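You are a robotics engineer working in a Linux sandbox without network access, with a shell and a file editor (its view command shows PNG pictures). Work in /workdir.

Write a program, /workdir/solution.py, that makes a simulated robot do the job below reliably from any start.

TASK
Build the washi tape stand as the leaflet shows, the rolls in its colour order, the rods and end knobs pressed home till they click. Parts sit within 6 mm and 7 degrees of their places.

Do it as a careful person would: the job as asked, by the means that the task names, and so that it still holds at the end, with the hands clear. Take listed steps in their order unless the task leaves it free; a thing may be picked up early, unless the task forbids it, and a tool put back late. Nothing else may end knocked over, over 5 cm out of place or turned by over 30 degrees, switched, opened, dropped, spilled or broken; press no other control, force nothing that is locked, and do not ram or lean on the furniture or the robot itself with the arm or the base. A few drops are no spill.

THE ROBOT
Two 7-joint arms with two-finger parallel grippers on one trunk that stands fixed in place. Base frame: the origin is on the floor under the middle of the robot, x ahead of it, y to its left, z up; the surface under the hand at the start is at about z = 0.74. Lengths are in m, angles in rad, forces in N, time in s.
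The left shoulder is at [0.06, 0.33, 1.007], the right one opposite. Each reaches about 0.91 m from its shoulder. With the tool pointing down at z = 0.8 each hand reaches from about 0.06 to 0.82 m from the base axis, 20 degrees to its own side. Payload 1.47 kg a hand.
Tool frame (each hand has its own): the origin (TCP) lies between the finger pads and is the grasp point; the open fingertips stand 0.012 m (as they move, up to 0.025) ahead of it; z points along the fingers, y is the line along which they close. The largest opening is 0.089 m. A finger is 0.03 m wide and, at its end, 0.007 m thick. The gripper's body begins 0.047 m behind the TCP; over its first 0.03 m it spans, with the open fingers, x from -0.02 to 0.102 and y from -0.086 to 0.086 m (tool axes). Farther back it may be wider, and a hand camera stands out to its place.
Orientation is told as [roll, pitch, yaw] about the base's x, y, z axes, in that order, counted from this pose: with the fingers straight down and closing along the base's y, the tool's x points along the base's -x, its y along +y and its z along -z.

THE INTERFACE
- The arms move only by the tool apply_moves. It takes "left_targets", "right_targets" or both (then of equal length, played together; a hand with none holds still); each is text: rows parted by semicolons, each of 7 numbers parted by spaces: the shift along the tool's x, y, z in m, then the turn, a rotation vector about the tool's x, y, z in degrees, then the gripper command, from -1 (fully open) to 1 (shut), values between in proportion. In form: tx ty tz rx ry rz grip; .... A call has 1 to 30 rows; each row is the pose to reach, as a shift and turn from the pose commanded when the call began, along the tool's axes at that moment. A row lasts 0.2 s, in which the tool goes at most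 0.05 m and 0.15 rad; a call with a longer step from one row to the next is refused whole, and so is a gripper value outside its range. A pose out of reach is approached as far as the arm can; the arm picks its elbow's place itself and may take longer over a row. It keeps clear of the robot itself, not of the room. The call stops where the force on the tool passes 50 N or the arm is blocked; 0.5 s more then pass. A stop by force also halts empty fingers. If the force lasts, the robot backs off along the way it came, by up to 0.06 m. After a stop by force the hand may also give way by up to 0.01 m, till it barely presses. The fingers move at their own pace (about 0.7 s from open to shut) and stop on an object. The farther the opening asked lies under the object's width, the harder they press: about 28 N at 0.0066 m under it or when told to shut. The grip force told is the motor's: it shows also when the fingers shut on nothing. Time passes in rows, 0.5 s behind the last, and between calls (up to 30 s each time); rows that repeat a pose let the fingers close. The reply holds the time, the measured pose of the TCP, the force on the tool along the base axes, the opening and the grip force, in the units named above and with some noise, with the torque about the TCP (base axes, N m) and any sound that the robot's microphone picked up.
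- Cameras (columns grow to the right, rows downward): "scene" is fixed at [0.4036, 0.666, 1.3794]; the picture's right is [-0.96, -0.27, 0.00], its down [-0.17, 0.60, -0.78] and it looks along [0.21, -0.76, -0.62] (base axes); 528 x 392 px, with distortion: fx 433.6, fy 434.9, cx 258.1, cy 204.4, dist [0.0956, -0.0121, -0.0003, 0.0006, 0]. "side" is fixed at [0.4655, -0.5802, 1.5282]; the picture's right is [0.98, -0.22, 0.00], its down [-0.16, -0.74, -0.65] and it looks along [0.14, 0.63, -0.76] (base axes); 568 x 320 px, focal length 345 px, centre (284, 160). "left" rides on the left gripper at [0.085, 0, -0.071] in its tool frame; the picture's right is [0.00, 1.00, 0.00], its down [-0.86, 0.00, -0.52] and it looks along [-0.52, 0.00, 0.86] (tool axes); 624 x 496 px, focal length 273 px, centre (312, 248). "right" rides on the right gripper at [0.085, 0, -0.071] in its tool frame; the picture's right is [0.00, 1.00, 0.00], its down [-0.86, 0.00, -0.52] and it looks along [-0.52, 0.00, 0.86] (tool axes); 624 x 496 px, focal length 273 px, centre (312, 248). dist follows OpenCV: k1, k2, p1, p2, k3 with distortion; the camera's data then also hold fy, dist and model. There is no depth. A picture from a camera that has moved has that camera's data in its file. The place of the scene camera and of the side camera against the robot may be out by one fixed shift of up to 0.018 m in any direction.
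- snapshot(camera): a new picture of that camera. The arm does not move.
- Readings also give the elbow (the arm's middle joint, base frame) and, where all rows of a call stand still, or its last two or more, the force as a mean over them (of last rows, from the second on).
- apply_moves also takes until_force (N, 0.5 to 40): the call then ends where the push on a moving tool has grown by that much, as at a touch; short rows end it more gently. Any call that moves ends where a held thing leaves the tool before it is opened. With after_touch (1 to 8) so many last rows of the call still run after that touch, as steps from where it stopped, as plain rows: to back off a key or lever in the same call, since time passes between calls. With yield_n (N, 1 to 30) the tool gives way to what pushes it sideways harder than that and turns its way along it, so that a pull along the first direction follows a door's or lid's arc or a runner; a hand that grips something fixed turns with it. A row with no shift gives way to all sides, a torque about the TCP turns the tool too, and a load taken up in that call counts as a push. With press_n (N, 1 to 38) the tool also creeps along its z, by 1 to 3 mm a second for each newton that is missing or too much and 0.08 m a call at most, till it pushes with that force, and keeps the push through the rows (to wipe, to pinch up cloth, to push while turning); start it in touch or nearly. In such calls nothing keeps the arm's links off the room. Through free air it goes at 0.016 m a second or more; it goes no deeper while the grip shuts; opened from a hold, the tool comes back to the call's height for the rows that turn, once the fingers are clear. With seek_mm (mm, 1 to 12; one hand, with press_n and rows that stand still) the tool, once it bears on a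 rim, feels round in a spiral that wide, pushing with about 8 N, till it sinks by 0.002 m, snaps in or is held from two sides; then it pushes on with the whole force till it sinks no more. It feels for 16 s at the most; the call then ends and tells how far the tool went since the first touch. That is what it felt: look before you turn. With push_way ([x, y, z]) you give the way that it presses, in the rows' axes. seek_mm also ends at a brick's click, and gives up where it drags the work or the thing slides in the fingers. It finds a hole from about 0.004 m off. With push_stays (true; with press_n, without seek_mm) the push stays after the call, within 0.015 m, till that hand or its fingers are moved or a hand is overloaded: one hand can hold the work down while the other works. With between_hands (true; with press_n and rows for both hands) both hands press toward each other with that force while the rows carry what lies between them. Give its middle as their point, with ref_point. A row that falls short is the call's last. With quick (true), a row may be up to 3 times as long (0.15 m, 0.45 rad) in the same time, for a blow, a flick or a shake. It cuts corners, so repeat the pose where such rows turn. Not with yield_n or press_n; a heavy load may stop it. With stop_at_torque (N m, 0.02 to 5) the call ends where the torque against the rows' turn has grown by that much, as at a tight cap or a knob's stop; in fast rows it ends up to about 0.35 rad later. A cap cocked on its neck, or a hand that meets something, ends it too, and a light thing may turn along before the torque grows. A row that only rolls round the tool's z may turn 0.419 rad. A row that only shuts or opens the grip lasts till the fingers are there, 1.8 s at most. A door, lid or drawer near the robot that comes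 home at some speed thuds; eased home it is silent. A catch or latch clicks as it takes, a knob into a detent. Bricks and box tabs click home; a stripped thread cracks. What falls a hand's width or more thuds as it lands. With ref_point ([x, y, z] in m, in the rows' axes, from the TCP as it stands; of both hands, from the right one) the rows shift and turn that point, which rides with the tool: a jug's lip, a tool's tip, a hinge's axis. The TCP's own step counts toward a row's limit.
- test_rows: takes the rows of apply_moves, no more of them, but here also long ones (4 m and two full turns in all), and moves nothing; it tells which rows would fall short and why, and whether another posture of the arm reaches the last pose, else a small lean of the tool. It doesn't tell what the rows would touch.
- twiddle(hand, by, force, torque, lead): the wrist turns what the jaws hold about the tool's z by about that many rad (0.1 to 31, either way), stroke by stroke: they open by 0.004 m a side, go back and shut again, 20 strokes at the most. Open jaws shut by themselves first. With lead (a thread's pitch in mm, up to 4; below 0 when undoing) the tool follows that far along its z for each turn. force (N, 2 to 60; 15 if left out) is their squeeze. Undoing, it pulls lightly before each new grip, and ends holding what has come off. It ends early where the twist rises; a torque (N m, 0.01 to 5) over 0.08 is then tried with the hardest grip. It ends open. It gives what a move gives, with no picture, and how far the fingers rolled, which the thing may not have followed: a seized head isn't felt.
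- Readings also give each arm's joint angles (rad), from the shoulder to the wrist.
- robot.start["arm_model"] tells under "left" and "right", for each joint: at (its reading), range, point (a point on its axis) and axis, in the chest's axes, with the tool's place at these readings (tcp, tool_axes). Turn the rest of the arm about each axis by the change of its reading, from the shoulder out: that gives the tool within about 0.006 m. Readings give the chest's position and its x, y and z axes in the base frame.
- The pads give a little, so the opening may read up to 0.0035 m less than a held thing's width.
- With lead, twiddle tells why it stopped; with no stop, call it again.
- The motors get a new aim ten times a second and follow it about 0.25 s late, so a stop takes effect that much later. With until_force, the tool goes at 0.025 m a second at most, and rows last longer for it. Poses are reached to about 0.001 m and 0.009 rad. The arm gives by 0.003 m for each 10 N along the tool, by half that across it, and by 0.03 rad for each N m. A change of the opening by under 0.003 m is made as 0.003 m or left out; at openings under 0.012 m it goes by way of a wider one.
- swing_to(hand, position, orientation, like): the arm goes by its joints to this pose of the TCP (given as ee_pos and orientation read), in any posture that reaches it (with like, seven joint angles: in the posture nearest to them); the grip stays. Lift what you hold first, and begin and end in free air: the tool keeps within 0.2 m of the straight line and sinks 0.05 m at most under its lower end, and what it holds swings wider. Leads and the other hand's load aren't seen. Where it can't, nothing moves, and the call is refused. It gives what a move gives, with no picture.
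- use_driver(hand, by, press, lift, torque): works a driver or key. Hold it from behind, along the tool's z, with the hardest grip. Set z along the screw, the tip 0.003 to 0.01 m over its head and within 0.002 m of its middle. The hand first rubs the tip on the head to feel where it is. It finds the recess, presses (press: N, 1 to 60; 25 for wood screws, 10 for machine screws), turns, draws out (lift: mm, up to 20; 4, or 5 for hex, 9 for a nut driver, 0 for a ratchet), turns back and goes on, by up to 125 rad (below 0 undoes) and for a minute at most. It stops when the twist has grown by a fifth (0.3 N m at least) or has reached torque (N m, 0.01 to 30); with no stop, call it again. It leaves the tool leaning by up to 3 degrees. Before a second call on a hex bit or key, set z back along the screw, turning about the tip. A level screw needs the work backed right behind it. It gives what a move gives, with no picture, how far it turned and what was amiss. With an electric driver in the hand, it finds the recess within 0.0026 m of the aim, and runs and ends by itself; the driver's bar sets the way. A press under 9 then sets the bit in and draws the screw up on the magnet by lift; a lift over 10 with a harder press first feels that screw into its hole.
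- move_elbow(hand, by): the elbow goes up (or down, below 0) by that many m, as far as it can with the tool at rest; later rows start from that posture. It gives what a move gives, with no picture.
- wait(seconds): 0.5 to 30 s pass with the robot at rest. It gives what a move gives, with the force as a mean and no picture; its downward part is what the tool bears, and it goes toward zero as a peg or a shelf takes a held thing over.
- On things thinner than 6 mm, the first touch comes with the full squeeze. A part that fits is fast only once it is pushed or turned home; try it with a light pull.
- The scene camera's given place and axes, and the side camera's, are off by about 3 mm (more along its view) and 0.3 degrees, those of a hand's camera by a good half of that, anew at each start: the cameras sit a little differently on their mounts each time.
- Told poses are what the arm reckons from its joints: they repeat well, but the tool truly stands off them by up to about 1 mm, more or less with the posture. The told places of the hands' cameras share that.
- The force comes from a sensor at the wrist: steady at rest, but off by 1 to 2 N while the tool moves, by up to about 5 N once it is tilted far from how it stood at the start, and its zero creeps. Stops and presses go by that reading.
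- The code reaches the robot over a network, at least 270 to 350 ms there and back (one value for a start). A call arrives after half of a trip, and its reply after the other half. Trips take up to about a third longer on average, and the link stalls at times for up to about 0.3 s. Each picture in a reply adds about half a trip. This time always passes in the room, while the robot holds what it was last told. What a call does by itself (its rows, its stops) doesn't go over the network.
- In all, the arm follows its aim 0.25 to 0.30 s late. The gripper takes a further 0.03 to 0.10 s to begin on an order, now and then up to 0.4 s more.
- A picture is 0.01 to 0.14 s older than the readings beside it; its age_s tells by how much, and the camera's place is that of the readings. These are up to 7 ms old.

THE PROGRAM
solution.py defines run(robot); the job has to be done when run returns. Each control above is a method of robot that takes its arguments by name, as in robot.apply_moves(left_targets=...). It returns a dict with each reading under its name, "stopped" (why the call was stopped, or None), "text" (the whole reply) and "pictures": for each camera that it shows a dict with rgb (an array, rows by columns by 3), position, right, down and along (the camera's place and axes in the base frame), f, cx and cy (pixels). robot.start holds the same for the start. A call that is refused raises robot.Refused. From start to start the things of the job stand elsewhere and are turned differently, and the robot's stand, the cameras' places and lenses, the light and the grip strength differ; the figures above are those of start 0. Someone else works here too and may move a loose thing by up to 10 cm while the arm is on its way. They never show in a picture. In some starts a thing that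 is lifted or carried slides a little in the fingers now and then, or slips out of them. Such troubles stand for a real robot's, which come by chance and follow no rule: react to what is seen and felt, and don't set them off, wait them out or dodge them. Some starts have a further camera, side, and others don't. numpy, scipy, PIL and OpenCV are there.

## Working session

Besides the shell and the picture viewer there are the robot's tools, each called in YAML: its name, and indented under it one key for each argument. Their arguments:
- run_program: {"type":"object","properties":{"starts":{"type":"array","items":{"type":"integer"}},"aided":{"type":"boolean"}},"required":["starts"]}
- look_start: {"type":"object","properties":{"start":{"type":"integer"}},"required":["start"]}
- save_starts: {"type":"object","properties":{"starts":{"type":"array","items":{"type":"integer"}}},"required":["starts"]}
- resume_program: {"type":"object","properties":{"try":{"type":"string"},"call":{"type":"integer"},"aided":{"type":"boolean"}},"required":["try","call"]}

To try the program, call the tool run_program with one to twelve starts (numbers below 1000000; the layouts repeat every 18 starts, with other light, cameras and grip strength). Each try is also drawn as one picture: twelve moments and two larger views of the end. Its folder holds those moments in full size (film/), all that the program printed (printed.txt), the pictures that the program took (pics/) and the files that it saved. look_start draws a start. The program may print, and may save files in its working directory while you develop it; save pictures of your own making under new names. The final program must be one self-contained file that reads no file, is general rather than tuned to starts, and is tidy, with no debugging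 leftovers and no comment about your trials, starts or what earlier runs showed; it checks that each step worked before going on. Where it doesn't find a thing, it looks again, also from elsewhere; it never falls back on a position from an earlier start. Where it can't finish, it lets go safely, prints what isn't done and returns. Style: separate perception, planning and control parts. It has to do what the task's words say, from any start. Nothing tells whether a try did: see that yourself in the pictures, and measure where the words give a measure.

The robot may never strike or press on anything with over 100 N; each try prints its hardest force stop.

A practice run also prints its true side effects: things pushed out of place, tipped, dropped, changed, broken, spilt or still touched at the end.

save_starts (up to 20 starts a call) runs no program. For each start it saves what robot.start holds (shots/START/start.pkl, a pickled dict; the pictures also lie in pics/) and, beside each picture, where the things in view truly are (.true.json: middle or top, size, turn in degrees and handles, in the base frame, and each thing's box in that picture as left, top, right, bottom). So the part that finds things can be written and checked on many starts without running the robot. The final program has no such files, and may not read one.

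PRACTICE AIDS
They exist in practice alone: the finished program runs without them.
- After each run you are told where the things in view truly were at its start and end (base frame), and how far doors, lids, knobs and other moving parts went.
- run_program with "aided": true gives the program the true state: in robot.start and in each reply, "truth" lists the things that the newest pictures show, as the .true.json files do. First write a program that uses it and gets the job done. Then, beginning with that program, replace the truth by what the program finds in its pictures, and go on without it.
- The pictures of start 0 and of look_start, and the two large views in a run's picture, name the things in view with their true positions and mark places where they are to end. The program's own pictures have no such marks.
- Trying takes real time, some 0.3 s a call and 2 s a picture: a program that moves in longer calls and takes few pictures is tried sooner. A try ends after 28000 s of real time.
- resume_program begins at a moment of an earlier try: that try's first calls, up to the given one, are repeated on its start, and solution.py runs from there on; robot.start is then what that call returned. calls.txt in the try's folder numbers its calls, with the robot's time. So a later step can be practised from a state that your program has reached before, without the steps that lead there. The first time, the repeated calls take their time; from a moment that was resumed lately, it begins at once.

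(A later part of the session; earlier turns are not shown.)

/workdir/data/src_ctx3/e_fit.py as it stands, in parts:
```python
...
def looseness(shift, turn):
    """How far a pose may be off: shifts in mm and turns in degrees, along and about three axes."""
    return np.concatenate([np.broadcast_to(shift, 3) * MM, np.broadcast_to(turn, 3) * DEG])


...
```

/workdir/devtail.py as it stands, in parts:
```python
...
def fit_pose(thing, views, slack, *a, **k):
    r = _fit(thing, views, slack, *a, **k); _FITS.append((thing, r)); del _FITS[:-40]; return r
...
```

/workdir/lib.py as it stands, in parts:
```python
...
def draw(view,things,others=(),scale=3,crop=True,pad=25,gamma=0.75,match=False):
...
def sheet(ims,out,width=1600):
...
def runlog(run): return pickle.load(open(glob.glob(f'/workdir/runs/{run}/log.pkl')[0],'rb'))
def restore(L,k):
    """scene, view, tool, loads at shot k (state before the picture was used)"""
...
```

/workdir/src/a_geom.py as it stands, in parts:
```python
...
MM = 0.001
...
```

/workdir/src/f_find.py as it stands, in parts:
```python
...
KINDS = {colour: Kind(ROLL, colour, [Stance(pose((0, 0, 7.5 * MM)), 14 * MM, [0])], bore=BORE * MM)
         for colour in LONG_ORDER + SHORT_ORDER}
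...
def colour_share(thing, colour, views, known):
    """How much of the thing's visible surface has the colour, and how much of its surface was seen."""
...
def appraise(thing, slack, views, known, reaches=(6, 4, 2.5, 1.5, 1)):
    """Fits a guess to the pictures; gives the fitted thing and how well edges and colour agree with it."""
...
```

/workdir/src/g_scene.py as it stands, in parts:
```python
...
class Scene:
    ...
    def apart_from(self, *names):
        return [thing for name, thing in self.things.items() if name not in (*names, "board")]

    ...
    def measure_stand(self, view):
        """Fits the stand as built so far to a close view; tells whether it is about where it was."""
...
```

```bash
cd /workdir && cat src/i_control.py
```

```text
# ======================================================================================
# Control: the hands
# ======================================================================================

class Setback(Exception):
    """Something did not work out; the step may be tried again."""


class Dropped(Setback):
    def __init__(self, name, place):
        super().__init__(f"the {name} slipped out of the fingers")
        self.name, self.place = name, place


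class Hands:
    """The two arms as the readings tell them, what they hold, and their plain moves."""

    def __init__(self, robot):
        self.robot, self.reading, self.clicks = robot, robot.start, 0
        self.grips = dict.fromkeys(HANDS, -1.0)
        self.loads, self.widths = dict.fromkeys(HANDS), dict.fromkeys(HANDS)
        self.aims = {hand: self.tool(hand) for hand in HANDS}

    def tool(self, hand):
        axes = Rotation.from_euler("xyz", self.reading[hand + "_orientation"]).as_matrix() @ TOOL_DOWN
        return pose(self.reading[hand + "_ee_pos"], axes)

    def place(self, hand):
        return np.array(self.reading[hand + "_ee_pos"])

    def opening(self, hand):
        return self.reading[hand + "_opening"]

    def force(self, hand):
        return np.array(self.reading[hand + "_ft_force"])

    def state(self, hand):
        return ArmState(np.array(self.reading[hand + "_joint angles"]), self.opening(hand), self.loads[hand])

    def call(self, control, aims, **arguments):
        """Works one of the robot's controls, which leaves hands with new aims; tells whether it ran to its end."""
        try:
            self.reading = getattr(self.robot, control)(**arguments)
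        except self.robot.Refused as refusal:
            raise Setback(f"{control} was refused: {refusal}") from None
        self.aims.update({hand: self.tool(hand) for hand in HANDS} if self.reading["stopped"] else aims)
        self.clicks += "snap" in str(self.reading.get("heard"))
        for hand, load in self.loads.items():
            if load is not None and self.opening(hand) < self.widths[hand] - 6 * MM:
                self.loads[hand] = None
                raise Dropped(load.name, apply(self.tool(hand), load.centre))
        return not self.reading["stopped"]

    def play(self, paths, **options):
        """Plays a row for each pose in the paths of the hands named."""
        def row(hand, T):
            step = inverse(self.aims[hand]) @ T
            return " ".join(f"{value:.5f}" for value in (*step[:3, 3], *rotvec(step[:3, :3]) / DEG, self.grips[hand]))

        rows = {hand + "_targets": "; ".join(row(hand, T) for T in path) for hand, path in paths.items()}
        return self.call("apply_moves", {hand: path[-1] for hand, path in paths.items()}, **rows, **options)

    def nudge(self, shifts):
        """Shifts the aims of hands."""
        return self.play({hand: [shifted(self.aims[hand], shift)] for hand, shift in shifts.items()})

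    def relax(self, hands, way):
        """Takes back the strain with which the hands press along the way."""
        strains = {hand: ((self.aims[hand][:3, 3] - self.place(hand)) @ way) * way for hand in hands}
        count = int(max(map(norm, strains.values())) / (3.5 * MM)) + 1
        self.play({hand: [shifted(self.aims[hand], -k / count * strains[hand]) for k in range(1, count + 1)] for hand in hands})

    def move(self, hand, targets, step=0.02, touch=None):
        """Goes in straight lines through the targets, or till it meets `touch` newtons; tells whether it got there."""
        path, guard = [self.aims[hand]], {"until_force": touch} if touch else {}
        for target in targets:
            distance, angle = gap(path[-1], target)
            count = int(max(distance / step, angle / 0.1)) + 1
            path += [blend(path[-1], target, k / count) for k in range(1, count + 1)]
        return all(self.play({hand: path[first:first + 30]}, **guard) for first in range(1, len(path), 30))

    def reach(self, hand, *targets, touch=None):
        """Goes through free air; it is a setback if the hand does not get there."""
        if not self.move(hand, targets, touch=touch) or gap(self.tool(hand), targets[-1])[0] > 6 * MM:
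            raise Setback(f"the {hand} hand was held up on its way")

    def swing(self, hand, tool, posture):
        with warnings.catch_warnings():
            warnings.simplefilter("ignore")
            orientation = Rotation.from_matrix(tool[:3, :3] @ TOOL_DOWN).as_euler("xyz")
        if not self.call("swing_to", {hand: tool}, hand=hand, position=tool[:3, 3].tolist(),
                         orientation=orientation.tolist(), like=posture.tolist()):
            raise Setback(f"the {hand} arm was stopped: {self.reading['stopped']}")

    def open_to(self, hand, opening):
        """Sets the fingers, and lets go of what they hold."""
        self.loads[hand], self.grips[hand] = None, float(np.clip(1 - 2 * opening / WIDEST, -1, 1))
        self.play({hand: [self.aims[hand]]})

    def shut_on(self, hand, width):
        """Tells whether the fingers came to rest on something of that width."""
        self.open_to(hand, 0.0)
        self.widths[hand] = width
        return abs(self.opening(hand) - width) < 4 * MM

    def shot(self, hand):
        self.call("wait", {}, seconds=0.5)
        screens = [Thing("hand", hand_shape(self.opening(each), whole=each != hand), self.tool(each)) for each in HANDS]
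        screens += [load.at(self.tool(each) @ load.pose) for each, load in self.loads.items() if load is not None]
        return Shot(hand, self.robot.snapshot(camera=hand)["pictures"][hand], self.tool(hand), screens)


# ======================================================================================
# Control: skills
# ======================================================================================

PRESS_FORCE, RUN_UP = 33.0, 4 * MM
SEARCH = [np.zeros(3)] * 2 + [*circle(1.2 * MM, count=4), *circle(2.2 * MM, count=6)]


def give(force, way):
    """The shift with which a hand yields to the part of a force that lies across its way."""
    aside = force - (force @ way) * way
    return unit(aside) * np.clip(norm(aside) - 0.7, 0, 4) * 0.35 * MM


class Skills:
    """Looking, taking, laying down, holding the upright, and setting parts in. Each checks its own outcome."""

    def __init__(self, hands, scene, planner):
        self.hands, self.scene, self.planner = hands, scene, planner
        self.manoeuvres = Manoeuvres(planner, hands.state)
        self.held_level = None

    def look(self, hand):
        return self.scene.view(self.hands.shot(hand))

    def travel(self, hand, plan):
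        """Swings the arm to where the plan begins."""
        if plan is None:
            raise Setback(f"the {hand} hand has no room")
        state = self.hands.state(hand)
        space = self.planner.space(hand, self.hands.state(other(hand)))
        way = self.planner.route(hand, state.posture, plan.posture, space, tool_points(state.opening, state.load))
        if way is None:
            raise Setback(f"the {hand} arm has no clear way")
        for posture in way:
            self.hands.swing(hand, self.planner.arms[hand].forward(posture)[0][0], posture)

    def rest(self, hand):
        if hand == "left":
            self.let_go()
        if abs(self.hands.place(hand)[1]) < 0.55 or self.hands.place(hand)[2] < 1.05:
            self.travel(hand, self.manoeuvres.rest(hand))

    def look_at(self, hand, point, bearing=0.0):
        """A view of the point from above, or None if the arm has no room for it."""
        plan = self.manoeuvres.look(hand, point, bearing)
        if plan is None:
            return None
        self.travel(hand, plan)
        return self.look(hand)

    def release(self, hand):
        """Opens the fingers a little and draws them back."""
        self.hands.open_to(hand, self.hands.opening(hand) + RELEASE)
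        self.hands.move(hand, [backed(self.hands.aims[hand], STANDOFF)], step=0.012)

    def take(self, hand, name, plan):
        """Picks a part up as planned, after a last look. Tells False if that look calls for another plan."""
        planned, grasp, opening = plan.note
        self.hands.open_to(hand, opening)
        self.travel(hand, plan)
        view = self.look(hand)
        if not self.scene.find(name, [view]):
            del self.scene.things[name]
            return False
        self.scene.review([view], near=self.scene[name].centre, spare=[name])
        tool = most_like(self.scene[name], planned) @ grasp.tool
        path = pick_path(tool)
        distance, angle = gap(path[0], plan.poses[0])
        clear, as_planned = (self.manoeuvres.clearance(hand, poses, opening, name) for poses in (path, plan.poses))
        if distance > 0.015 or angle > 12 * DEG or clear < np.clip(as_planned - 1 * MM, -3 * MM, -1 * MM):
            return False
        if not self.hands.move(hand, [path[1], tool], step=5 * MM, touch=6):
            if gap(self.hands.tool(hand), tool)[0] > 3.5 * MM:
                self.hands.move(hand, [path[0]])
                raise Setback("the fingers met something on their way down")
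            self.hands.nudge({hand: 1.2 * MM * EZ})
        if not self.hands.shut_on(hand, grasp.width):
            self.hands.open_to(hand, opening)
            self.hands.move(hand, [path[0]])
            raise Setback("the fingers did not close on it")
        self.hands.loads[hand] = self.scene.things.pop(name).at(inverse(grasp.tool))
        self.hands.move(hand, path[-2:], step=0.012)
        return True

    def see_load(self, hand):
        """Finds how the part sits in the fingers; gives the view."""
        view = self.look(hand)
        load = measure_load(self.hands.loads[hand], self.hands.tool(hand), view)
        if load is not None:
            self.hands.loads[hand] = load
        return view

    def lay_down(self, hand, wanted=lambda thing: True):
        """Lays the held part on a free spot of the board."""
        self.see_load(hand)
        load = self.hands.loads[hand]
        plan = self.manoeuvres.lay_down(hand, load, self.hands.widths[hand], wanted)
        self.travel(hand, plan)
        self.hands.reach(hand, plan.poses[1])
        self.hands.move(hand, [shifted(plan.poses[2], -1.5 * MM * EZ)], step=3 * MM, touch=4)
        self.scene.put(load.at(plan.note))
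        self.release(hand)

    def hold(self, level):
        """Steadies the upright with the left hand at the given height."""
        if self.held_level == level:
            return
        self.let_go()
        self.hands.open_to("left", HOLD_OPENING)
        plan = self.manoeuvres.hold(level)
        self.travel("left", plan)
        if not self.scene.measure_stand(self.look("left")):
            raise Setback("the stand is not where it was")
        tool = hold_pose(self.scene["upright"].pose, level, plan.note)
        self.held_level = 0.0
        self.hands.reach("left", backed(tool, 0.05), tool, touch=6)
        if not self.hands.shut_on("left", UPRIGHT_WIDTH * MM):
            raise Setback("the left hand did not close on the upright")
        self.held_level = level

    def let_go(self):
        if self.held_level is not None:
            self.held_level = None
            self.hands.open_to("left", HOLD_OPENING)
            self.hands.move("left", [backed(self.hands.aims["left"], STANDOFF)], step=0.012)

    def line_up(self, seat):
        """Brings the held part before its seat, with both in sight; gives the pose that the part is to reach."""
        for _ in range(3):
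            goal = self.scene.measure_seat(seat, self.see_load("right"))
            if goal is None:
                raise Setback("the seat does not show")
            load = self.hands.loads["right"]
            if seat.host != "base":
                goal = most_like(load.at(goal), self.hands.tool("right") @ load.pose)
            lookout = seat_path(seat, goal, load.pose)[0]
            distance, angle = gap(self.hands.tool("right"), lookout)
            if distance < 8 * MM and angle < 7 * DEG:
                return goal
            if distance > 0.02 or angle > 10 * DEG:
                self.travel("right", self.manoeuvres.seat(seat, load.pose, self.hands.widths["right"], self.hands.state("left")))
            else:
                self.hands.reach("right", lookout)
        raise Setback("the part does not line up with its seat")

    def feed(self, way, travel, step, limit, enough=np.inf):
        """Feeds the right hand along the way while the left keeps the stand in its place; both give way sideways.

        It ends after the travel, at a click, or where the push passes the limit, which is PRESS_FORCE
        once it has gone far enough. Gives how far it went.
        """
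        hands, clicks = self.hands, self.hands.clicks
        working = ("right",) if self.held_level is None else HANDS
        start, zero = ({hand: read(hand) for hand in HANDS} for read in (hands.place, hands.force))
        for _ in range(30):
            moved = {hand: (hands.place(hand) - start[hand]) @ way for hand in HANDS}
            forces = {hand: hands.force(hand) - zero[hand] for hand in working}
            gone, push = moved["right"] - moved["left"], -forces["right"] @ way
            if hands.clicks > clicks or gone > travel - 0.7 * MM or push > (limit if gone < enough else PRESS_FORCE):
                break
            steps = {"right": min(step if push < 3 else 2.5 * MM, travel - gone + 0.5 * MM), "left": -np.clip(moved["left"], 0, 3 * MM)}
            if not hands.nudge({hand: steps[hand] * way + give(forces[hand], way) for hand in working}):
                break
        if push > 2:
            hands.relax(working, way)
        return gone

    def enter(self, seat):
        """Feels the held part into its seat, and presses it home if it is one that snaps."""
        for offset in SEARCH:
            goal = self.line_up(seat) @ pose(offset)
            lookout, clear, mouth = seat_path(seat, goal, self.hands.loads["right"].pose)[:3]
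            way, clicks = -goal[:3, 2], self.hands.clicks
            self.hands.reach("right", clear, shifted(mouth, -RUN_UP * way))
            if seat.snaps:
                gone = self.feed(way, RUN_UP + seat.depth + 5 * MM, 4 * MM, 11, RUN_UP + seat.hold)
            else:
                gone = self.feed(way, RUN_UP + seat.depth + 1 * MM, 6 * MM, 7)
            if gone > RUN_UP + seat.hold or self.hands.clicks > clicks:
                return
            self.hands.move("right", [clear, lookout], step=0.01)
        raise Setback("it does not go in")

    def push_home(self, seat):
        """Presses a part that sticks in its seat with the shut fingertips."""
        self.hands.open_to("right", 0.0)
        plan = self.manoeuvres.push(seat.part)
        self.travel("right", plan)
        goal = self.scene.measure_seat(seat, self.look("right"))
        if goal is None:
            raise Setback("the seat does not show")
        lookout, clear, end = push_path(self.scene[seat.part].at(goal), plan.note)
        self.hands.reach("right", clear, shifted(end, (seat.depth + RUN_UP) * goal[:3, 2]))
        self.feed(-goal[:3, 2], RUN_UP + seat.depth + 5 * MM, 4 * MM, PRESS_FORCE)
        self.hands.move("right", [clear, lookout], step=0.01)
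```

```bash
cd /workdir && cat src/j_job.py devtail.py build.py lib.py ed.py
```

```text
# ======================================================================================
# The job
# ======================================================================================

ATTEMPTS = 8
OVERVIEW_HEIGHT = 1.13


class GiveUp(Exception):
    """The job cannot be finished."""


class Job:
    def __init__(self, robot):
        self.hands = Hands(robot)
        cameras = {hand: Camera(robot.start["pictures"][hand], self.hands.tool(hand)) for hand in HANDS}
        self.scene = Scene(cameras)
        self.skills = Skills(self.hands, self.scene, Planner(robot.start, self.scene))
        self.manoeuvres = self.skills.manoeuvres
        self.steps = seats()

    def overview(self):
        """Looks down from high above, from further places if need be, till the fixtures are found; gives the views."""
        shots = []
        for places in (((0.32, 0.2, -0.15), (0.55, 0.2, -0.15)), ((0.43, 0.4, -0.35),), ((0.65, 0.3, -0.1),)):
            for x, *ys in places:
                for hand, y in zip(HANDS, ys):
                    self.hands.move(hand, [pose((x, y, OVERVIEW_HEIGHT), TOOL_DOWN)], step=0.035)
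                shots += [self.hands.shot(hand) for hand in HANDS]
            for hand, camera in self.scene.cameras.items():
                camera.calibrate([shot for shot in shots if shot.hand == hand])
            if self.scene.take_in_fixtures(shots):
                return [self.scene.view(shot) for shot in shots]
        raise GiveUp("the board, the base, the holder and the leaflet were not all found")

    def sweep(self, bearing=0.0):
        """Closer views of the whole board, each hand taking its own side."""
        views = []
        for hand, sides in (("left", (0.08, 0.27)), ("right", (-0.31, -0.1))):
            self.skills.rest(other(hand))
            views += [self.skills.look_at(hand, self.scene["board"].centre + side * EY, bearing) for side in sides]
        return [view for view in views if view is not None]

    def survey(self):
        views = self.overview() + self.sweep()
        for name in ("leaflet", "base", "holder", *LOOSE_PARTS):
            self.scene.find(name, views)

    def search(self, name, around=None):
        """Looks for a part: round the place where it was lost, then all over the board from one side after another."""
        if around is not None:
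            for bearing in (0, 90 * DEG):
                view = self.skills.look_at("right", np.append(around[:2], BOARD_Z), bearing)
                if view is not None and self.scene.find(name, [view], TRUSTED + 0.1):
                    return
        for bearing in (0, 70 * DEG, -70 * DEG):
            views = self.sweep(bearing)
            self.scene.review(views, spare=[name])
            if self.scene.find(name, views):
                return
        raise GiveUp(f"the {name} was not found")

    def partner(self, level):
        """The left arm as it will be while a part is set in."""
        if level is None or level == self.skills.held_level:
            return self.hands.state("left") if level else self.manoeuvres.parked("left")
        return self.manoeuvres.holding(level) or self.manoeuvres.parked("left")

    def fetch(self, seat, level):
        """Gets the part into the right hand, in a grasp in which it can be seated."""
        name = seat.part
        grasps = self.manoeuvres.seatable(seat, self.partner(level))
        if not grasps:
            raise Setback("its seat is out of reach")
        for _ in range(6):
            if name not in self.scene.things:
                self.search(name)
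            plan = self.manoeuvres.pick("right", self.scene[name], grasps)
            if plan is None or plan.cost > 6:
                alone = self.manoeuvres.pick("right", self.scene[name], grasps, self.manoeuvres.parked("left"))
                if alone is not None and (plan is None or alone.cost < plan.cost - 1.5):
                    self.skills.rest("left")
                    plan = self.manoeuvres.pick("right", self.scene[name], grasps)
            if plan is None and not self.relay(name, grasps):
                raise GiveUp(f"there is no room for the fingers round the {name}")
            if plan is not None and self.skills.take("right", name, plan):
                return
        raise Setback("it could not be taken")

    def relay(self, name, grasps, later=None):
        """Moves a part, in any grasp and with either hand, to where the right hand can take it in one of the grasps.

        `later` are the manoeuvres of the scene as it will be by then, if that is not as it is now.
        Tells False if there is no room for the fingers round the part.
        """
        thing, parked, later = self.scene[name], self.manoeuvres.parked, later or self.manoeuvres
        anyhow = GRASPS[thing.shape] + SPARE_GRASPS[thing.shape]
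        for fit in (ROOMY, NARROW, BRUSHING):
            plans = {hand: self.manoeuvres.pick(hand, thing, anyhow, parked(other(hand)), [fit]) for hand in HANDS}
            if any(plans.values()):
                break
        else:
            return False
        hand = min(filter(plans.get, HANDS), key=lambda hand: plans[hand].cost)
        self.skills.let_go()
        self.skills.rest(other(hand))
        if self.skills.take(hand, name, plans[hand]):
            self.skills.lay_down(hand, lambda laid: later.pick("right", laid, grasps, parked("left"), [ROOMY]) is not None)
            self.skills.rest("left")
        return True

    def make_room(self):
        """Moves away the parts that lie so near the slot that they could not be taken once the upright is in it."""
        slot = apply(self.scene["base"].pose, SLOT_PLACE * MM * EY)
        for index, seat in enumerate(self.steps):
            for _ in range(3):
                if index == 0 or seat.part not in self.scene.things or norm(self.scene[seat.part].centre - slot) > 0.14:
                    break
                later = self.manoeuvres.after(self.steps[:index])
                grasps = later.seatable(seat, later.parked("left"))
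                easy = later.pick("right", self.scene[seat.part], grasps, later.parked("left"), [ROOMY]) is not None
                if easy or not self.relay(seat.part, grasps, later):
                    break

    def mount(self, seat):
        """One step of the leaflet."""
        if seat.host == "base" and not any(self.hands.loads.values()):
            self.make_room()
        level = seat.level or (None if seat.host == "base" else self.skills.held_level or HOLE_HEIGHT["short rod"] * MM)
        if self.hands.loads["right"] is None:
            self.fetch(seat, level)
        load, width = self.hands.loads["right"], self.hands.widths["right"]
        self.skills.travel("right", self.manoeuvres.seat(seat, load.pose, width, self.partner(level)))
        if level is not None:
            self.skills.hold(level)
        clicks = self.hands.clicks
        self.skills.enter(seat)
        self.scene.mount(seat)
        self.skills.release("right")
        for _ in range(2):
            if seat.snaps and self.hands.clicks == clicks:
                self.skills.push_home(seat)
        if seat.snaps and self.hands.clicks == clicks:
            raise GiveUp(f"the {seat.part} did not click")
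        if not seat.snaps and not self.scene.shows_mounted(seat.part, self.skills.look("right")):
            del self.scene.mounted[seat.part], self.scene.things[seat.part]
            raise Setback("it does not show on the stand")

    def build(self):
        self.survey()
        while self.steps:
            seat, lost = self.steps[0], None
            for _ in range(ATTEMPTS):
                try:
                    if lost is not None:
                        lost, dropped = None, lost
                        self.search(dropped.name, dropped.place)
                    self.mount(seat)
                    break
                except Setback as setback:
                    print(f"{seat.part}: {setback}")
                    lost = setback if isinstance(setback, Dropped) else None
            else:
                raise GiveUp(f"the {seat.part} could not be put in its place")
            self.steps.pop(0)

    def leave(self):
        """Lays down what is still held, lets go of the stand and takes both hands away."""
        for hand in reversed(HANDS):
            try:
                if self.hands.loads[hand] is not None:
                    self.skills.lay_down(hand)
                if "board" in self.scene.things:
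                    self.skills.rest(hand)
            except Setback as setback:
                print(f"While leaving: {setback}")


def run(robot):
    job = Job(robot)
    try:
        job.build()
    except (GiveUp, Setback) as reason:
        print(f"Stopped: {reason}. Not done: {', '.join(seat.part for seat in job.steps)}.")
    else:
        print("The stand is built.")
    job.leave()


# ---- DEV ----
import pickle as _pk, time as _tm, traceback as _tb, base64 as _b64, zlib as _zl
np.set_printoptions(precision=4, suppress=True, linewidth=200)
_LOG = []; _SHOTS = []; _JOB = [None]; _N = [0]; _STATES = {}
def _log(*a): _LOG.append(' '.join(str(x) for x in a))
def _f(v, k=1000, n=1): return '[' + ' '.join(('%.' + str(n) + 'f') % (x * k) for x in np.ravel(v)) + ']'
def _dump(job):
    h = job.hands
    return dict(things={n: t.pose for n, t in job.scene.things.items()}, mounted=dict(job.scene.mounted), cams={k: (c.mount, c.cast) for k, c in job.scene.cameras.items()},
                grips=dict(h.grips), widths=dict(h.widths), loads={k: l and (l.name, l.pose) for k, l in h.loads.items()}, held=job.skills.held_level, left=len(job.steps),
                aims=dict(h.aims), reading={k: v for k, v in h.reading.items() if k not in ('pictures', 'text', 'truth')})
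_call = Hands.call
def _wcall(self, control, aims, **kw):
    before = self.reading
    if before["time"] > CAP: raise RuntimeError("dev time cap")
    try:
        return _call(self, control, aims, **kw)
    except Setback as e:
        if control == 'swing_to' and 'refused' in str(e):
            h = kw['hand']; st = inverse(self.aims[h]) @ aims[h]
            try: why = self.robot.test_rows(**{h + '_targets': ' '.join('%.5f' % v for v in (*st[:3, 3], *rotvec(st[:3, :3]) / DEG, self.grips[h]))})['text']
            except Exception as e2: why = repr(e2)
            _log('   REFUSED', h, 'from', _f(self.state(h).posture, 1, 3), 'to', _f(kw['like'], 1, 3), _f(kw['position']), 'other', _f(self.state(other(h)).posture, 1, 3), why[:300])
        raise
    finally:
        r = self.reading
        if r is not before:
            _N[0] += 1
            hs = [kw['hand']] if 'hand' in kw else [h for h in HANDS if h + '_targets' in kw]
            if hs or r.get('heard'):
                _log('   %d %.0fs' % (_N[0], r['time']), control[:5], *['%s%s e%s o%.1f F%s' % (h[0].upper(), _f(r[h + '_ee_pos']), _f(self.place(h) - self.aims[h][:3, 3]), r[h + '_opening'] * 1000, _f(r[h + '_ft_force'], 1)) for h in hs],
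                     ('q' + _f(r[hs[0] + '_joint angles'], 1, 2) + ' dq%.2f' % np.abs(np.array(r[hs[0] + '_joint angles']) - kw['like']).max()) if control == 'swing_to' else '', (r['stopped'] or '').replace('the force on the tool changed by as much as was asked', 'TOUCH')[:110].split(';')[0], r.get('heard') or '')
Hands.call = _wcall
_shot = Hands.shot; _TR = {}
def _wshot(self, hand):
    _TR.clear(); s = _shot(self, hand); _N[0] += 1
    _SHOTS.append(dict(hand=hand, call=_N[0], tool=s.tool, state=_dump(_JOB[0]), truth=_TR.get('t'), pic={**s.picture, 'rgb': cv2.imencode('.png', np.asarray(s.picture['rgb']))[1].tobytes()}))
    _log('   shot', len(_SHOTS) - 1, hand); return s
Hands.shot = _wshot
def _wrap(cls, name, show=lambda a, r: '', enter=True):
    fn = getattr(cls, name)
    def w(self, *a, **k):
        tag = [x.part if isinstance(x, Seat) else x for x in a if isinstance(x, (str, Seat, float))]
        if enter: _log(name, *tag)
        t = _tm.process_time(); r = fn(self, *a, **k); s = show((self, *a), r)
        if s: _log('  ->', name, *tag, s, 'cpu%.1f' % (_tm.process_time() - t))
        return r
    setattr(cls, name, w)
for _n in ('fetch', 'relay', 'search', 'sweep', 'leave', 'make_room'): _wrap(Job, _n)
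for _n in ('lay_down', 'hold', 'enter', 'release', 'push_home'): _wrap(Skills, _n)
_wrap(Skills, 'take', lambda a, r: '%s cost %.1f open %.0f' % (r, a[3].cost, a[3].note[2] * 1000))
_feed = Skills.feed
def _wfeed(self, way, travel, *a):
    p = self.hands.aims['right'][:3, 3].copy(); n = _N[0]; r = _feed(self, way, travel, *a); d = self.hands.aims['right'][:3, 3] - p
    _log('  -> feed gone %.1f of %.1f' % (r * 1000, travel * 1000), 'aside', _f(d - (d @ way) * way), 'calls', _N[0] - n); return r
Skills.feed = _wfeed
_wrap(Scene, 'shows_mounted', lambda a, r: str(r), False)
_wrap(Planner, 'route', lambda a, r: 'none' if r is None else (len(r) > 2) * ('%d pieces' % len(r)), False)
_fit = fit_pose; _FITS = []
def fit_pose(thing, views, slack, *a, **k):
    r = _fit(thing, views, slack, *a, **k); _FITS.append((thing, r)); del _FITS[:-40]; return r
def _fits(n):
    return ' | '.join('%s d%s t%s s%.2f n%d' % (t.name, _f(apply(r.pose, t.shape.centre) - t.centre), _f(rotvec(r.pose[:3, :3] @ t.pose[:3, :3].T), 1 / DEG), r.support, r.count) for t, r in _FITS[-n:])
_wrap(Scene, 'measure_stand', lambda a, r: _fits(1), False)
_wrap(Scene, 'measure_seat', lambda a, r: _fits(1), False)
_ml = measure_load
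def measure_load(load, tool, view):
    _FITS.clear(); r = _ml(load, tool, view)
    _log('  -> load', load.name, 'tries', len(_FITS), 'best %.2f' % max(f.support for _, f in _FITS), None if r is None else 'd%s t%s' % (_f(r.centre - load.centre), _f(rotvec(r.pose[:3, :3] @ load.pose[:3, :3].T), 1 / DEG))); return r
_find = Scene.find; _loc = locate; _M = [0]
def locate(*a, **k):
    r = _loc(*a, **k); _M.append(r[1]); return r
def _wfind(self, name, views, *a):
    old = self.things.get(name); _M.clear(); r = _find(self, name, views, *a)
    if not a or r: _log('  -> find', name, r, _f(_M, 1, 2), (_f(self[name].centre) + ('' if old is None else ' moved' + _f(self[name].centre - old.centre))) if r else '')
    return r
Scene.find = _wfind
_mount = Job.mount
def _wmount(self, seat):
    _log('== MOUNT', seat.part, 'after call', _N[0]); _STATES[_N[0]] = _dump(self)
    try: return _mount(self, seat)
    except Exception as e: _log('!! ', repr(e)); raise
Job.mount = _wmount
_init = Job.__init__
def _winit(self, robot):
    if RESUME:
        st = _pk.loads(_zl.decompress(_b64.b64decode(RESUME)))
        robot.start.setdefault('arm_model', st['start']['arm_model']); robot.start['pictures'] = st['start']['pictures']
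        start = robot.start
        class R:
            Refused = robot.Refused
            def __getattr__(s, n): return getattr(robot, n)
        r = R(); r.start = {**start, **st['start']}; _init(self, r); self.hands.reading = robot.wait(seconds=0.5); _N[0] = st['call'] + 1
        for n, T in st['things'].items(): self.scene.put(Thing(n, KINDS[n].shape, T))
        self.scene.mounted = st['mounted']
        for k, c in self.scene.cameras.items(): c.mount, c.cast = st['cams'][k]
        self.hands.grips, self.hands.widths, self.hands.aims = st['grips'], st['widths'], st['aims']
        self.hands.loads = {k: l and Thing(l[0], KINDS[l[0]].shape, l[1]) for k, l in st['loads'].items()}
        self.skills.held_level = st['held']; self.steps = self.steps[-st['left']:][:STEPS]; self.survey = lambda: None
        _STATES['start'] = st['start']
    else:
        _init(self, robot); self.steps = self.steps[:STEPS]
        _STATES['start'] = {**{k: v for k, v in robot.start.items() if k not in ('truth', 'text')}, 'pictures': {h: {k: v for k, v in robot.start['pictures'][h].items() if k != 'rgb'} for h in HANDS}}
    _JOB[0] = self
    class _R:
        Refused = robot.Refused
        def __getattr__(s, n): return getattr(robot, n)
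        def snapshot(s, **k):
            r = robot.snapshot(**k); _TR['t'] = r.get('truth'); return r
    self.hands.robot = _R()
Job.__init__ = _winit
_run = run
def run(robot):
    try: _run(robot)
    except Exception: _log(_tb.format_exc()); print(_tb.format_exc()[-600:])
    finally:
        open('log.txt', 'w').write('\n'.join(_LOG) + '\n'); _pk.dump(dict(shots=_SHOTS, states=_STATES), open('log.pkl', 'wb'))
        print('calls', _N[0], 'shots', len(_SHOTS), 'time', _JOB[0].hands.reading['time'], 'cpu %.0f' % _tm.process_time())
"""build.py [final] | [steps=N] [resume=RUN:CALL]"""
import glob,sys,pickle,base64,zlib
src=''.join(open(f).read() for f in sorted(glob.glob('/workdir/src/*.py')))
args=dict(a.split('=') for a in sys.argv[1:] if '=' in a)
if 'final' not in sys.argv:
    res=''
    if 'resume' in args:
        run,call=args['resume'].split(':'); L=pickle.load(open(glob.glob(f'/workdir/runs/{run}/log.pkl')[0],'rb'))
        st=dict(L['states'][int(call)],start=L['states']['start'],call=int(call)); res=base64.b64encode(zlib.compress(pickle.dumps(st))).decode()
    src+=open('/workdir/devtail.py').read()+f'RESUME={res!r}\nCAP={args.get("cap",2000)}\nSTEPS={args.get("steps",99)}\n'
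    if 'extra' in args: src+=open(args['extra']).read()
compile(src,'solution.py','exec'); open('/workdir/solution.py','w').write(src)
import glob,json,pickle,sys,time
exec(''.join(open(f).read() for f in sorted(glob.glob('/workdir/src/*.py'))))
np.set_printoptions(precision=4,suppress=True,linewidth=200)
def load(f):
    d=json.load(open(f[:-4]+'.json')); d['rgb']=cv2.imread(f)[:,:,::-1].copy(); return d
def told(p): return pose(p['position'],axes_from(np.array(p['along']),np.array(p['right'])))
def survey(i): return pickle.load(open(f'/workdir/data/survey{i}.pkl','rb'))
def draw(view,things,others=(),scale=3,crop=True,pad=25,gamma=0.75,match=False):
    im=(255*(np.clip(view.rgb,0,255)/255)**gamma).astype(np.uint8)[:,:,::-1]
    im=cv2.resize(im,None,fx=scale,fy=scale,interpolation=cv2.INTER_CUBIC).copy(); allp=[]
    for t in things:
        P,N=view.outline(t,[o for o in others if o is not t])
        if not len(P): continue
        uv,_=view.project(apply(t.pose,P)); allp.append(uv)
        for u in uv: cv2.circle(im,(int(u[0]*scale),int(u[1]*scale)),1 if scale>2 else 0,(0,0,255),-1)
    if crop and allp:
        a=np.vstack(allp); lo=np.maximum((a.min(0)-pad)*scale,0).astype(int); hi=((a.max(0)+pad)*scale).astype(int)
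        im=im[lo[1]:hi[1],lo[0]:hi[0]]
    return im
def sheet(ims,out,width=1600):
    rows=[[]];w=0
    for im in ims:
        if w+im.shape[1]>width and rows[-1]: rows.append([]);w=0
        rows[-1].append(im);w+=im.shape[1]
    H=sum(max(i.shape[0] for i in r) for r in rows); W=max(sum(i.shape[1] for i in r) for r in rows)
    M=np.zeros((H,W,3),np.uint8);y=0
    for r in rows:
        x=0
        for im in r: M[y:y+im.shape[0],x:x+im.shape[1]]=im; x+=im.shape[1]
        y+=max(i.shape[0] for i in r)
    cv2.imwrite(out,M)
def runlog(run): return pickle.load(open(glob.glob(f'/workdir/runs/{run}/log.pkl')[0],'rb'))
def restore(L,k):
    """scene, view, tool, loads at shot k (state before the picture was used)"""
    s=L['shots'][k]; st=s['state']; start=L['states']['start']
    cams={h:Camera.__new__(Camera) for h in HANDS}
    for h,c in cams.items(): c.mount,c.cast=st['cams'][h]
    sc=Scene(cams)
    for n,T in st['things'].items(): sc.put(Thing(n,KINDS[n].shape,T))
    sc.mounted=dict(st['mounted'])
    H=Hands.__new__(Hands); H.reading=st['reading']; H.widths=st['widths']; H.grips=st['grips']; H.loads={h:l and Thing(l[0],KINDS[l[0]].shape,l[1]) for h,l in st['loads'].items()}
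    pic=dict(s['pic'],rgb=cv2.imdecode(np.frombuffer(s['pic']['rgb'],np.uint8),1)); hand=s['hand']
    screens=[Thing("hand", hand_shape(H.opening(e), whole=e != hand), H.tool(e)) for e in HANDS]+[l.at(H.tool(e)@l.pose) for e,l in H.loads.items() if l is not None]
    shot=Shot(hand,pic,s['tool'],screens)
    return sc,(sc.view(shot) if 'board' in sc.things else None),H,shot
def mano(L,sc,H):
    pl=Planner(L['states']['start'],sc); return Manoeuvres(pl,H.state)
def sub(f,a,b):
    import glob
    f=f if '/' in f or f.endswith('.py') else glob.glob(f'/workdir/src/{f}_*.py')[0]
    s=open(f).read(); assert s.count(a)==1,(f,s.count(a),a); open(f,'w').write(s.replace(a,b))
def between(f,a,b,new):
    import glob
    f=f if '/' in f or f.endswith('.py') else glob.glob(f'/workdir/src/{f}_*.py')[0]
    s=open(f).read(); i=s.index(a); j=s.index(b,i+1) if b else len(s); open(f,'w').write(s[:i]+new+s[j:])
```

```bash
cd /workdir && cat ov.py t8.py t11.py; ls runs | tail -15; grep -n "shows_mounted\|feed gone\|MOUNT\|!!" runs/024_start3/log.txt | head -60
```

```text
"""ov.py RUN shot [shot..] [scale=2] [crop=name,name]: overlay of state after the shot was used"""
from lib import *
L=runlog(sys.argv[1]); args=dict(a.split('=') for a in sys.argv[2:] if '=' in a); ims=[]
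for k in [int(a) for a in sys.argv[2:] if '=' not in a]:
    sc,view,H,shot=restore(L,k); hand=shot.hand; things=[]
    if H.loads[hand] is not None:
        l=measure_load(H.loads[hand],shot.tool,view); things.append(view.screens.pop())
    if len(sc.mounted)>1 or things: sc.measure_stand(view)
    things+=[t for t in sc.things.values()]
    sc_=float(args.get('scale',1.25))
    if 'crop' in args:
        im=draw(view,[t for t in things if t.name in args['crop'].split(',')] if args.get('raw')!='1' else [],things,scale=sc_,crop=False)
        P=np.vstack([view.project(apply(t.pose,t.shape.corners))[0] for t in things if t.name in args['crop'].split(',')])
        lo=np.maximum((P.min(0)-12)*sc_,0).astype(int); hi=((P.max(0)+12)*sc_).astype(int); im=im[lo[1]:hi[1],lo[0]:hi[0]].copy()
    else: im=draw(view,things if args.get('raw')!='1' else [],things,scale=sc_,crop=False)
    cv2.putText(im,str(k),(5,20),0,0.7,(0,255,0),2); ims.append(im)
sheet(ims,'v/a.png')
from lib import *
SC=pickle.load(open('data/scenes.pkl','rb'))
def setup(i):
    st=pickle.load(open(f'shots/{i}/start.pkl','rb'))
    sc=Scene({h:Camera(st['pictures'][h],pose(st[h+'_ee_pos'],Rotation.from_euler('xyz',st[h+'_orientation']).as_matrix()@TOOL_DOWN)) for h in HANDS})
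    for n,T in SC[i].items(): sc.put(Thing(n,KINDS[n].shape,T))
    pl=Planner(st,sc); S={h:ArmState(np.array(st[h+'_joint angles']),WIDEST) for h in HANDS}
    return sc,pl,S,Manoeuvres(pl,S.get)
if __name__=='__main__':
  for i in map(int,sys.argv[1:]):
    t0=time.time(); sc,pl,S,M=setup(i); out=[]; rest={}
    for h in HANDS: rest[h]=S[h]=ArmState(M.rest(h).posture,WIDEST)
    held=None
    for s in seats():
        t=sc[s.part]
        if s.level: held=M.holding(s.level)
        G=M.seatable(s,held or rest['left'])
        p=M.pick('right',t,G,held); tag=''
        if p is None and held: p=M.pick('right',t,G); tag='P'
        if p is None:
            for h in HANDS[::-1]:
                p=M.pick(h,t,GRASPS[t.shape]+SPARE_GRASPS[t.shape]); tag='relay'+h[0]
                if p: 
                    del sc.things[s.part]
                    q=M.lay_down(h,t.at(inverse(p.note[1].tool)),p.note[1].width,lambda x:M.pick('right',x,G,M.parked('left')) is not None)
                    tag+='w%d'%(p.note[1].width/MM)+('' if q else '-NOLAY'); break
        out.append('%s:%s'%(s.part[:3],'XXX' if p is None else '%s%.1f%s'%(tag,p.cost,'n' if p.note[2]-p.note[1].width<0.01 else '')))
        sc.mount(s)
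    print(i,sc['base'].pose[:2,3].round(2),' '.join(out),'t=%.0f'%(time.time()-t0),flush=True)
from lib import *
import re
st=pickle.load(open('shots/0/start.pkl','rb')); A={h:Arm(st,h) for h in HANDS}
print(A['left'].points.round(3)); print(A['left'].low,A['left'].high)
def vec(s): return np.array(s.split(),float)
names=['up.65','up.82','up1','el-','el+']+['fa%d'%i for i in range(1,7)]+['wr-','wr+']
def dists(h,q,qo):
    T,P,X=A[h].forward(q); To,Po,Xo=A[other(h)].forward(qo)
    own=link_balls(P,X)[0]; oth=link_balls(Po,Xo)[0]
    col=np.array([A[other(h)].points[0]-d*EZ for d in (0.02,0.1,0.18)])
    D=norm(own[:,None]-oth); i,j=np.unravel_index(D.argmin(),D.shape)
    C=norm(own[:,None]-col); a,b=np.unravel_index(C.argmin(),C.shape)
    hp=apply(T[0],tool_points(0.05)); H=norm(hp[:,None]-oth); HC=norm(hp[:,None]-col)
    own_sh=norm(hp[:,None]-np.array([A[h].points[0]-d*EZ for d in (0.02,0.1,0.18)])).min()
    return D.min(),C.min(),H.min(),HC.min(),f'{names[i]}/{names[j]} {names[a]}/col{b} {own[a].round(3)} minx {own[5:,0].min():.3f}'
seen=set(); acc=[]
for f in sorted(glob.glob('runs/02[34]*/log.txt')):
    q={}
    for l in open(f):
        m=re.match(r'\s+\d+ \d+s swing ([LR])\[.* q\[(.*?)\]',l)
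        if m:
            h='left' if m[1]=='L' else 'right'; q[h]=vec(m[2])
            if len(q)==2: acc.append((dists(h,q[h],q[other(h)]),f[5:16],h,q[h]))
        if 'REFUSED' in l:
            a,b,p,o=[vec(x) for x in re.findall(r'\[(.*?)\]',l)[:4]]
            k=tuple(p.round(-1))
            if k in seen: continue
            seen.add(k); h=l.split()[1]
            way=[dists(h,x,o) for x in np.linspace(a,b,12)]
            d=way[-1]; print('REF',f[5:16],np.round(d[:4],3),d[4],'| way min',np.round(np.min([w[:4] for w in way],0),3),'reach' in l and 'every row' in l)
for k in range(4):
    print('ACC by',k)
    for d,f,h,q in sorted(acc,key=lambda a:a[0][k])[:5]: print('  ',f,h,np.round(d[:4],3),d[4])
print()
def geo(h,q,qo):
    T,P,X=A[h].forward(q); S=A[other(h)].points[0]
    tail=apply(T[0],(0,0,-0.247)); fl=apply(T[0],(0,0,-0.15)); cam=apply(T[0],(0.09,0,-0.08))
    return norm(tail-S),'tail %s %.3f flange %.3f wrist %.3f cam %.3f oq %s'%((tail-S).round(3),norm(tail-S),norm(fl-S),norm(P[0,5]-S),norm(cam-S),qo[:2])
seen=set(); acc=[]
for f in sorted(glob.glob('runs/02[34]*/log.txt')):
    q={}
    for l in open(f):
        m=re.match(r'\s+\d+ \d+s swing ([LR])\[.* q\[(.*?)\]',l)
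        if m:
            h='left' if m[1]=='L' else 'right'; q[h]=vec(m[2])
            if len(q)==2: acc.append((geo(h,q[h],q[other(h)]),f[5:16],h,l.split()[-1] if 'dq' in l.split()[-1] else ''))
        if 'REFUSED' in l:
            a,b,p,o=[vec(x) for x in re.findall(r'\[(.*?)\]',l)[:4]]
            k=tuple(p.round(-1))
            if k in seen: continue
            seen.add(k); print('REF',f[5:16],geo(l.split()[1],b,o)[1])
for d,f,h,dq in sorted(acc,key=lambda a:a[0][0])[:10]: print('ACC',f,d[1],dq)
023_start5
023_start7
023_start9
024_start0
024_start1
024_start10
024_start13
024_start14
024_start17
024_start2
024_start3
024_start5
024_start7
024_start8
024_start9
37:== MOUNT upright after call 26
98:  -> feed gone 28.3 of 29.0 aside [-1.0 -1.0 0.0] calls 7
104:  -> shows_mounted upright True cpu0.1
105:== MOUNT long rod after call 73
151:  -> feed gone 15.9 of 21.0 aside [-2.2 -0.0 2.2] calls 11
155:== MOUNT short rod after call 111
195:  -> feed gone 16.3 of 21.0 aside [-2.7 -0.0 3.3] calls 11
199:== MOUNT red after call 144
224:  -> feed gone 29.1 of 29.0 aside [0.0 -0.0 0.0] calls 5
230:  -> shows_mounted red True cpu0.1
231:== MOUNT orange after call 165
277:  -> feed gone 20.2 of 29.0 aside [-0.1 -0.0 -0.5] calls 7
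283:  -> shows_mounted orange True cpu0.1
284:== MOUNT yellow after call 203
313:  -> feed gone 23.7 of 29.0 aside [-0.7 -0.0 -2.3] calls 8
319:  -> shows_mounted yellow False cpu0.1
320:!!  Setback('it does not show on the stand')
321:== MOUNT yellow after call 228
328:!!  Setback('the left arm has no clear way')
329:== MOUNT yellow after call 230
334:!!  Setback('the left arm has no clear way')
335:== MOUNT yellow after call 230
340:!!  Setback('the left arm has no clear way')
341:== MOUNT yellow after call 230
346:!!  Setback('the left arm has no clear way')
347:== MOUNT yellow after call 230
352:!!  Setback('the left arm has no clear way')
353:== MOUNT yellow after call 230
358:!!  Setback('the left arm has no clear way')
359:== MOUNT yellow after call 230
364:!!  Setback('the left arm has no clear way')
```

```bash
cd /workdir && for s in 0 1 2 3 5 7 8 9 10 13 14 17; do echo "== $s"; grep -c "" runs/024_start$s/log.txt; cat runs/024_start$s/printed.txt | cut -c1-160 | uniq -c | head -14; done
```

```text
== 0
419
      1 upright: the left hand has no room
      5 short rod: the left arm has no clear way
      1 short rod: it could not be taken
      1 short rod: the fingers met something on their way down
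      1 short rod: the short rod slipped out of the fingers
      1 Stopped: the short rod could not be put in its place. Not done: short rod, red, orange, yellow, green, blue, purple, pink, teal, black, first knob, second knob.
      1 calls 307 shots 57 time 809.4 cpu 338
== 1
317
      8 orange: swing_to was refused: it found no way there; nothing moved
      1 Stopped: the orange could not be put in its place. Not done: orange, yellow, green, blue, purple, pink, teal, black, first knob, second knob.
      1 calls 202 shots 26 time 427.2 cpu 101
== 2
729
      1 purple: swing_to was refused: it found no way there; nothing moved
      4 purple: the right arm has no clear way
      5 second knob: the seat does not show
      1 The stand is built.
      1 calls 491 shots 67 time 959.6 cpu 248
== 3
368
      1 yellow: it does not show on the stand
      7 yellow: the left arm has no clear way
      1 Stopped: the yellow could not be put in its place. Not done: yellow, green, blue, purple, pink, teal, black, first knob, second knob.
      1 calls 233 shots 31 time 517.4 cpu 138
== 5
229
      1 upright: the upright slipped out of the fingers
      1 Stopped: the short rod did not click. Not done: short rod, red, orange, yellow, green, blue, purple, pink, teal, black, first knob, second knob.
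      1 calls 169 shots 22 time 313.4 cpu 47
== 7
604
      1 The stand is built.
      1 calls 424 shots 53 time 793.7 cpu 146
== 8
428
      8 purple: swing_to was refused: it found no way there; nothing moved
      1 Stopped: the purple could not be put in its place. Not done: purple, pink, teal, black, first knob, second knob.
      1 calls 275 shots 35 time 559.0 cpu 125
== 9
183
      1 short rod: the right arm has no clear way
      7 short rod: swing_to was refused: it found no way there; nothing moved
      1 Stopped: the short rod could not be put in its place. Not done: short rod, red, orange, yellow, green, blue, purple, pink, teal, black, first knob, second knob.
      1 calls 106 shots 14 time 254.9 cpu 76
== 10
398
      1 orange: it does not show on the stand
      7 orange: the left arm has no clear way
      1 Stopped: the orange could not be put in its place. Not done: orange, yellow, green, blue, purple, pink, teal, black, first knob, second knob.
      1 calls 257 shots 35 time 560.1 cpu 174
== 13
154
      1 upright: the fingers met something on their way down
      1 upright: it does not show on the stand
      1 upright: swing_to was refused: it found no way there; nothing moved
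      1 Stopped: the upright was not found. Not done: upright, long rod, short rod, red, orange, yellow, green, blue, purple, pink, teal, black, first knob, second knob
      1 calls 119 shots 27 time 226.2 cpu 35
== 14
328
      1 long rod: swing_to was refused: it found no way there; nothing moved
      1 short rod: the fingers met something on their way down
      8 orange: swing_to was refused: it found no way there; nothing moved
      1 Stopped: the orange could not be put in its place. Not done: orange, yellow, green, blue, purple, pink, teal, black, first knob, second knob.
      1 calls 207 shots 25 time 475.6 cpu 168
== 17
640
      2 first knob: swing_to was refused: it found no way there; nothing moved
      2 second knob: the seat does not show
      1 The stand is built.
      1 calls 434 shots 55 time 961.4 cpu 241
```

```bash
cd /workdir && export OMP_NUM_THREADS=1 && cat > t13.py <<'E'
from lib import *
ims=[]
for run,k,name in (('024_start3',30,'yellow'),('024_start10',34,'orange'),('024_start13',12,'upright')):
    L=runlog(run); sc,view,H,shot=restore(L,k)
    sc.measure_stand(view)
    th,m=appraise(sc[name], looseness(3, 3), [view], sc.apart_from(name), (10, 7, 4, 2.5, 1.5, 1))
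    print(run,name,m,(th.centre-sc[name].centre)/MM,colour_share(th,KINDS[name].colour,[view],sc.apart_from(name)), fit_pose(sc[name],[view],looseness(3,3),others=sc.apart_from(name),reaches=(10,7,4,2.5,1.5,1)).support)
    tr=L['shots'][k]['truth']
    for t in tr or []:
        if name in str(t.get('name')): print(t)
    ims.append(draw(view,[sc[n] for n in sc.mounted],list(sc.things.values()),scale=1.25,crop=False))
sheet(ims,'v/a.png')
E
python3 t13.py
```

```text
024_start3 yellow 0.19863927772599996 [-1.1738  2.3109  1.7759] (np.float64(0.7427160098838309), 0.5) 0.19863927772599996
024_start10 orange 0.7828194175475247 [-0.6442 -9.6037 -0.3323] (np.float64(0.9714204569657644), 0.5) 0.7828194175475247
024_start13 upright 0.19993135946292667 [-0.0301  0.314   0.3481] (np.float64(0.14753292283664146), 0.45) 0.9486150544106893
{'name': 'upright', 'centre': [0.5, 0.148, 0.832], 'size': [0.152, 0.05, 0.016], 'yaw': -119.0, 'tilt': 90, 'foot_top_z': [0.756, 0.908]}
```

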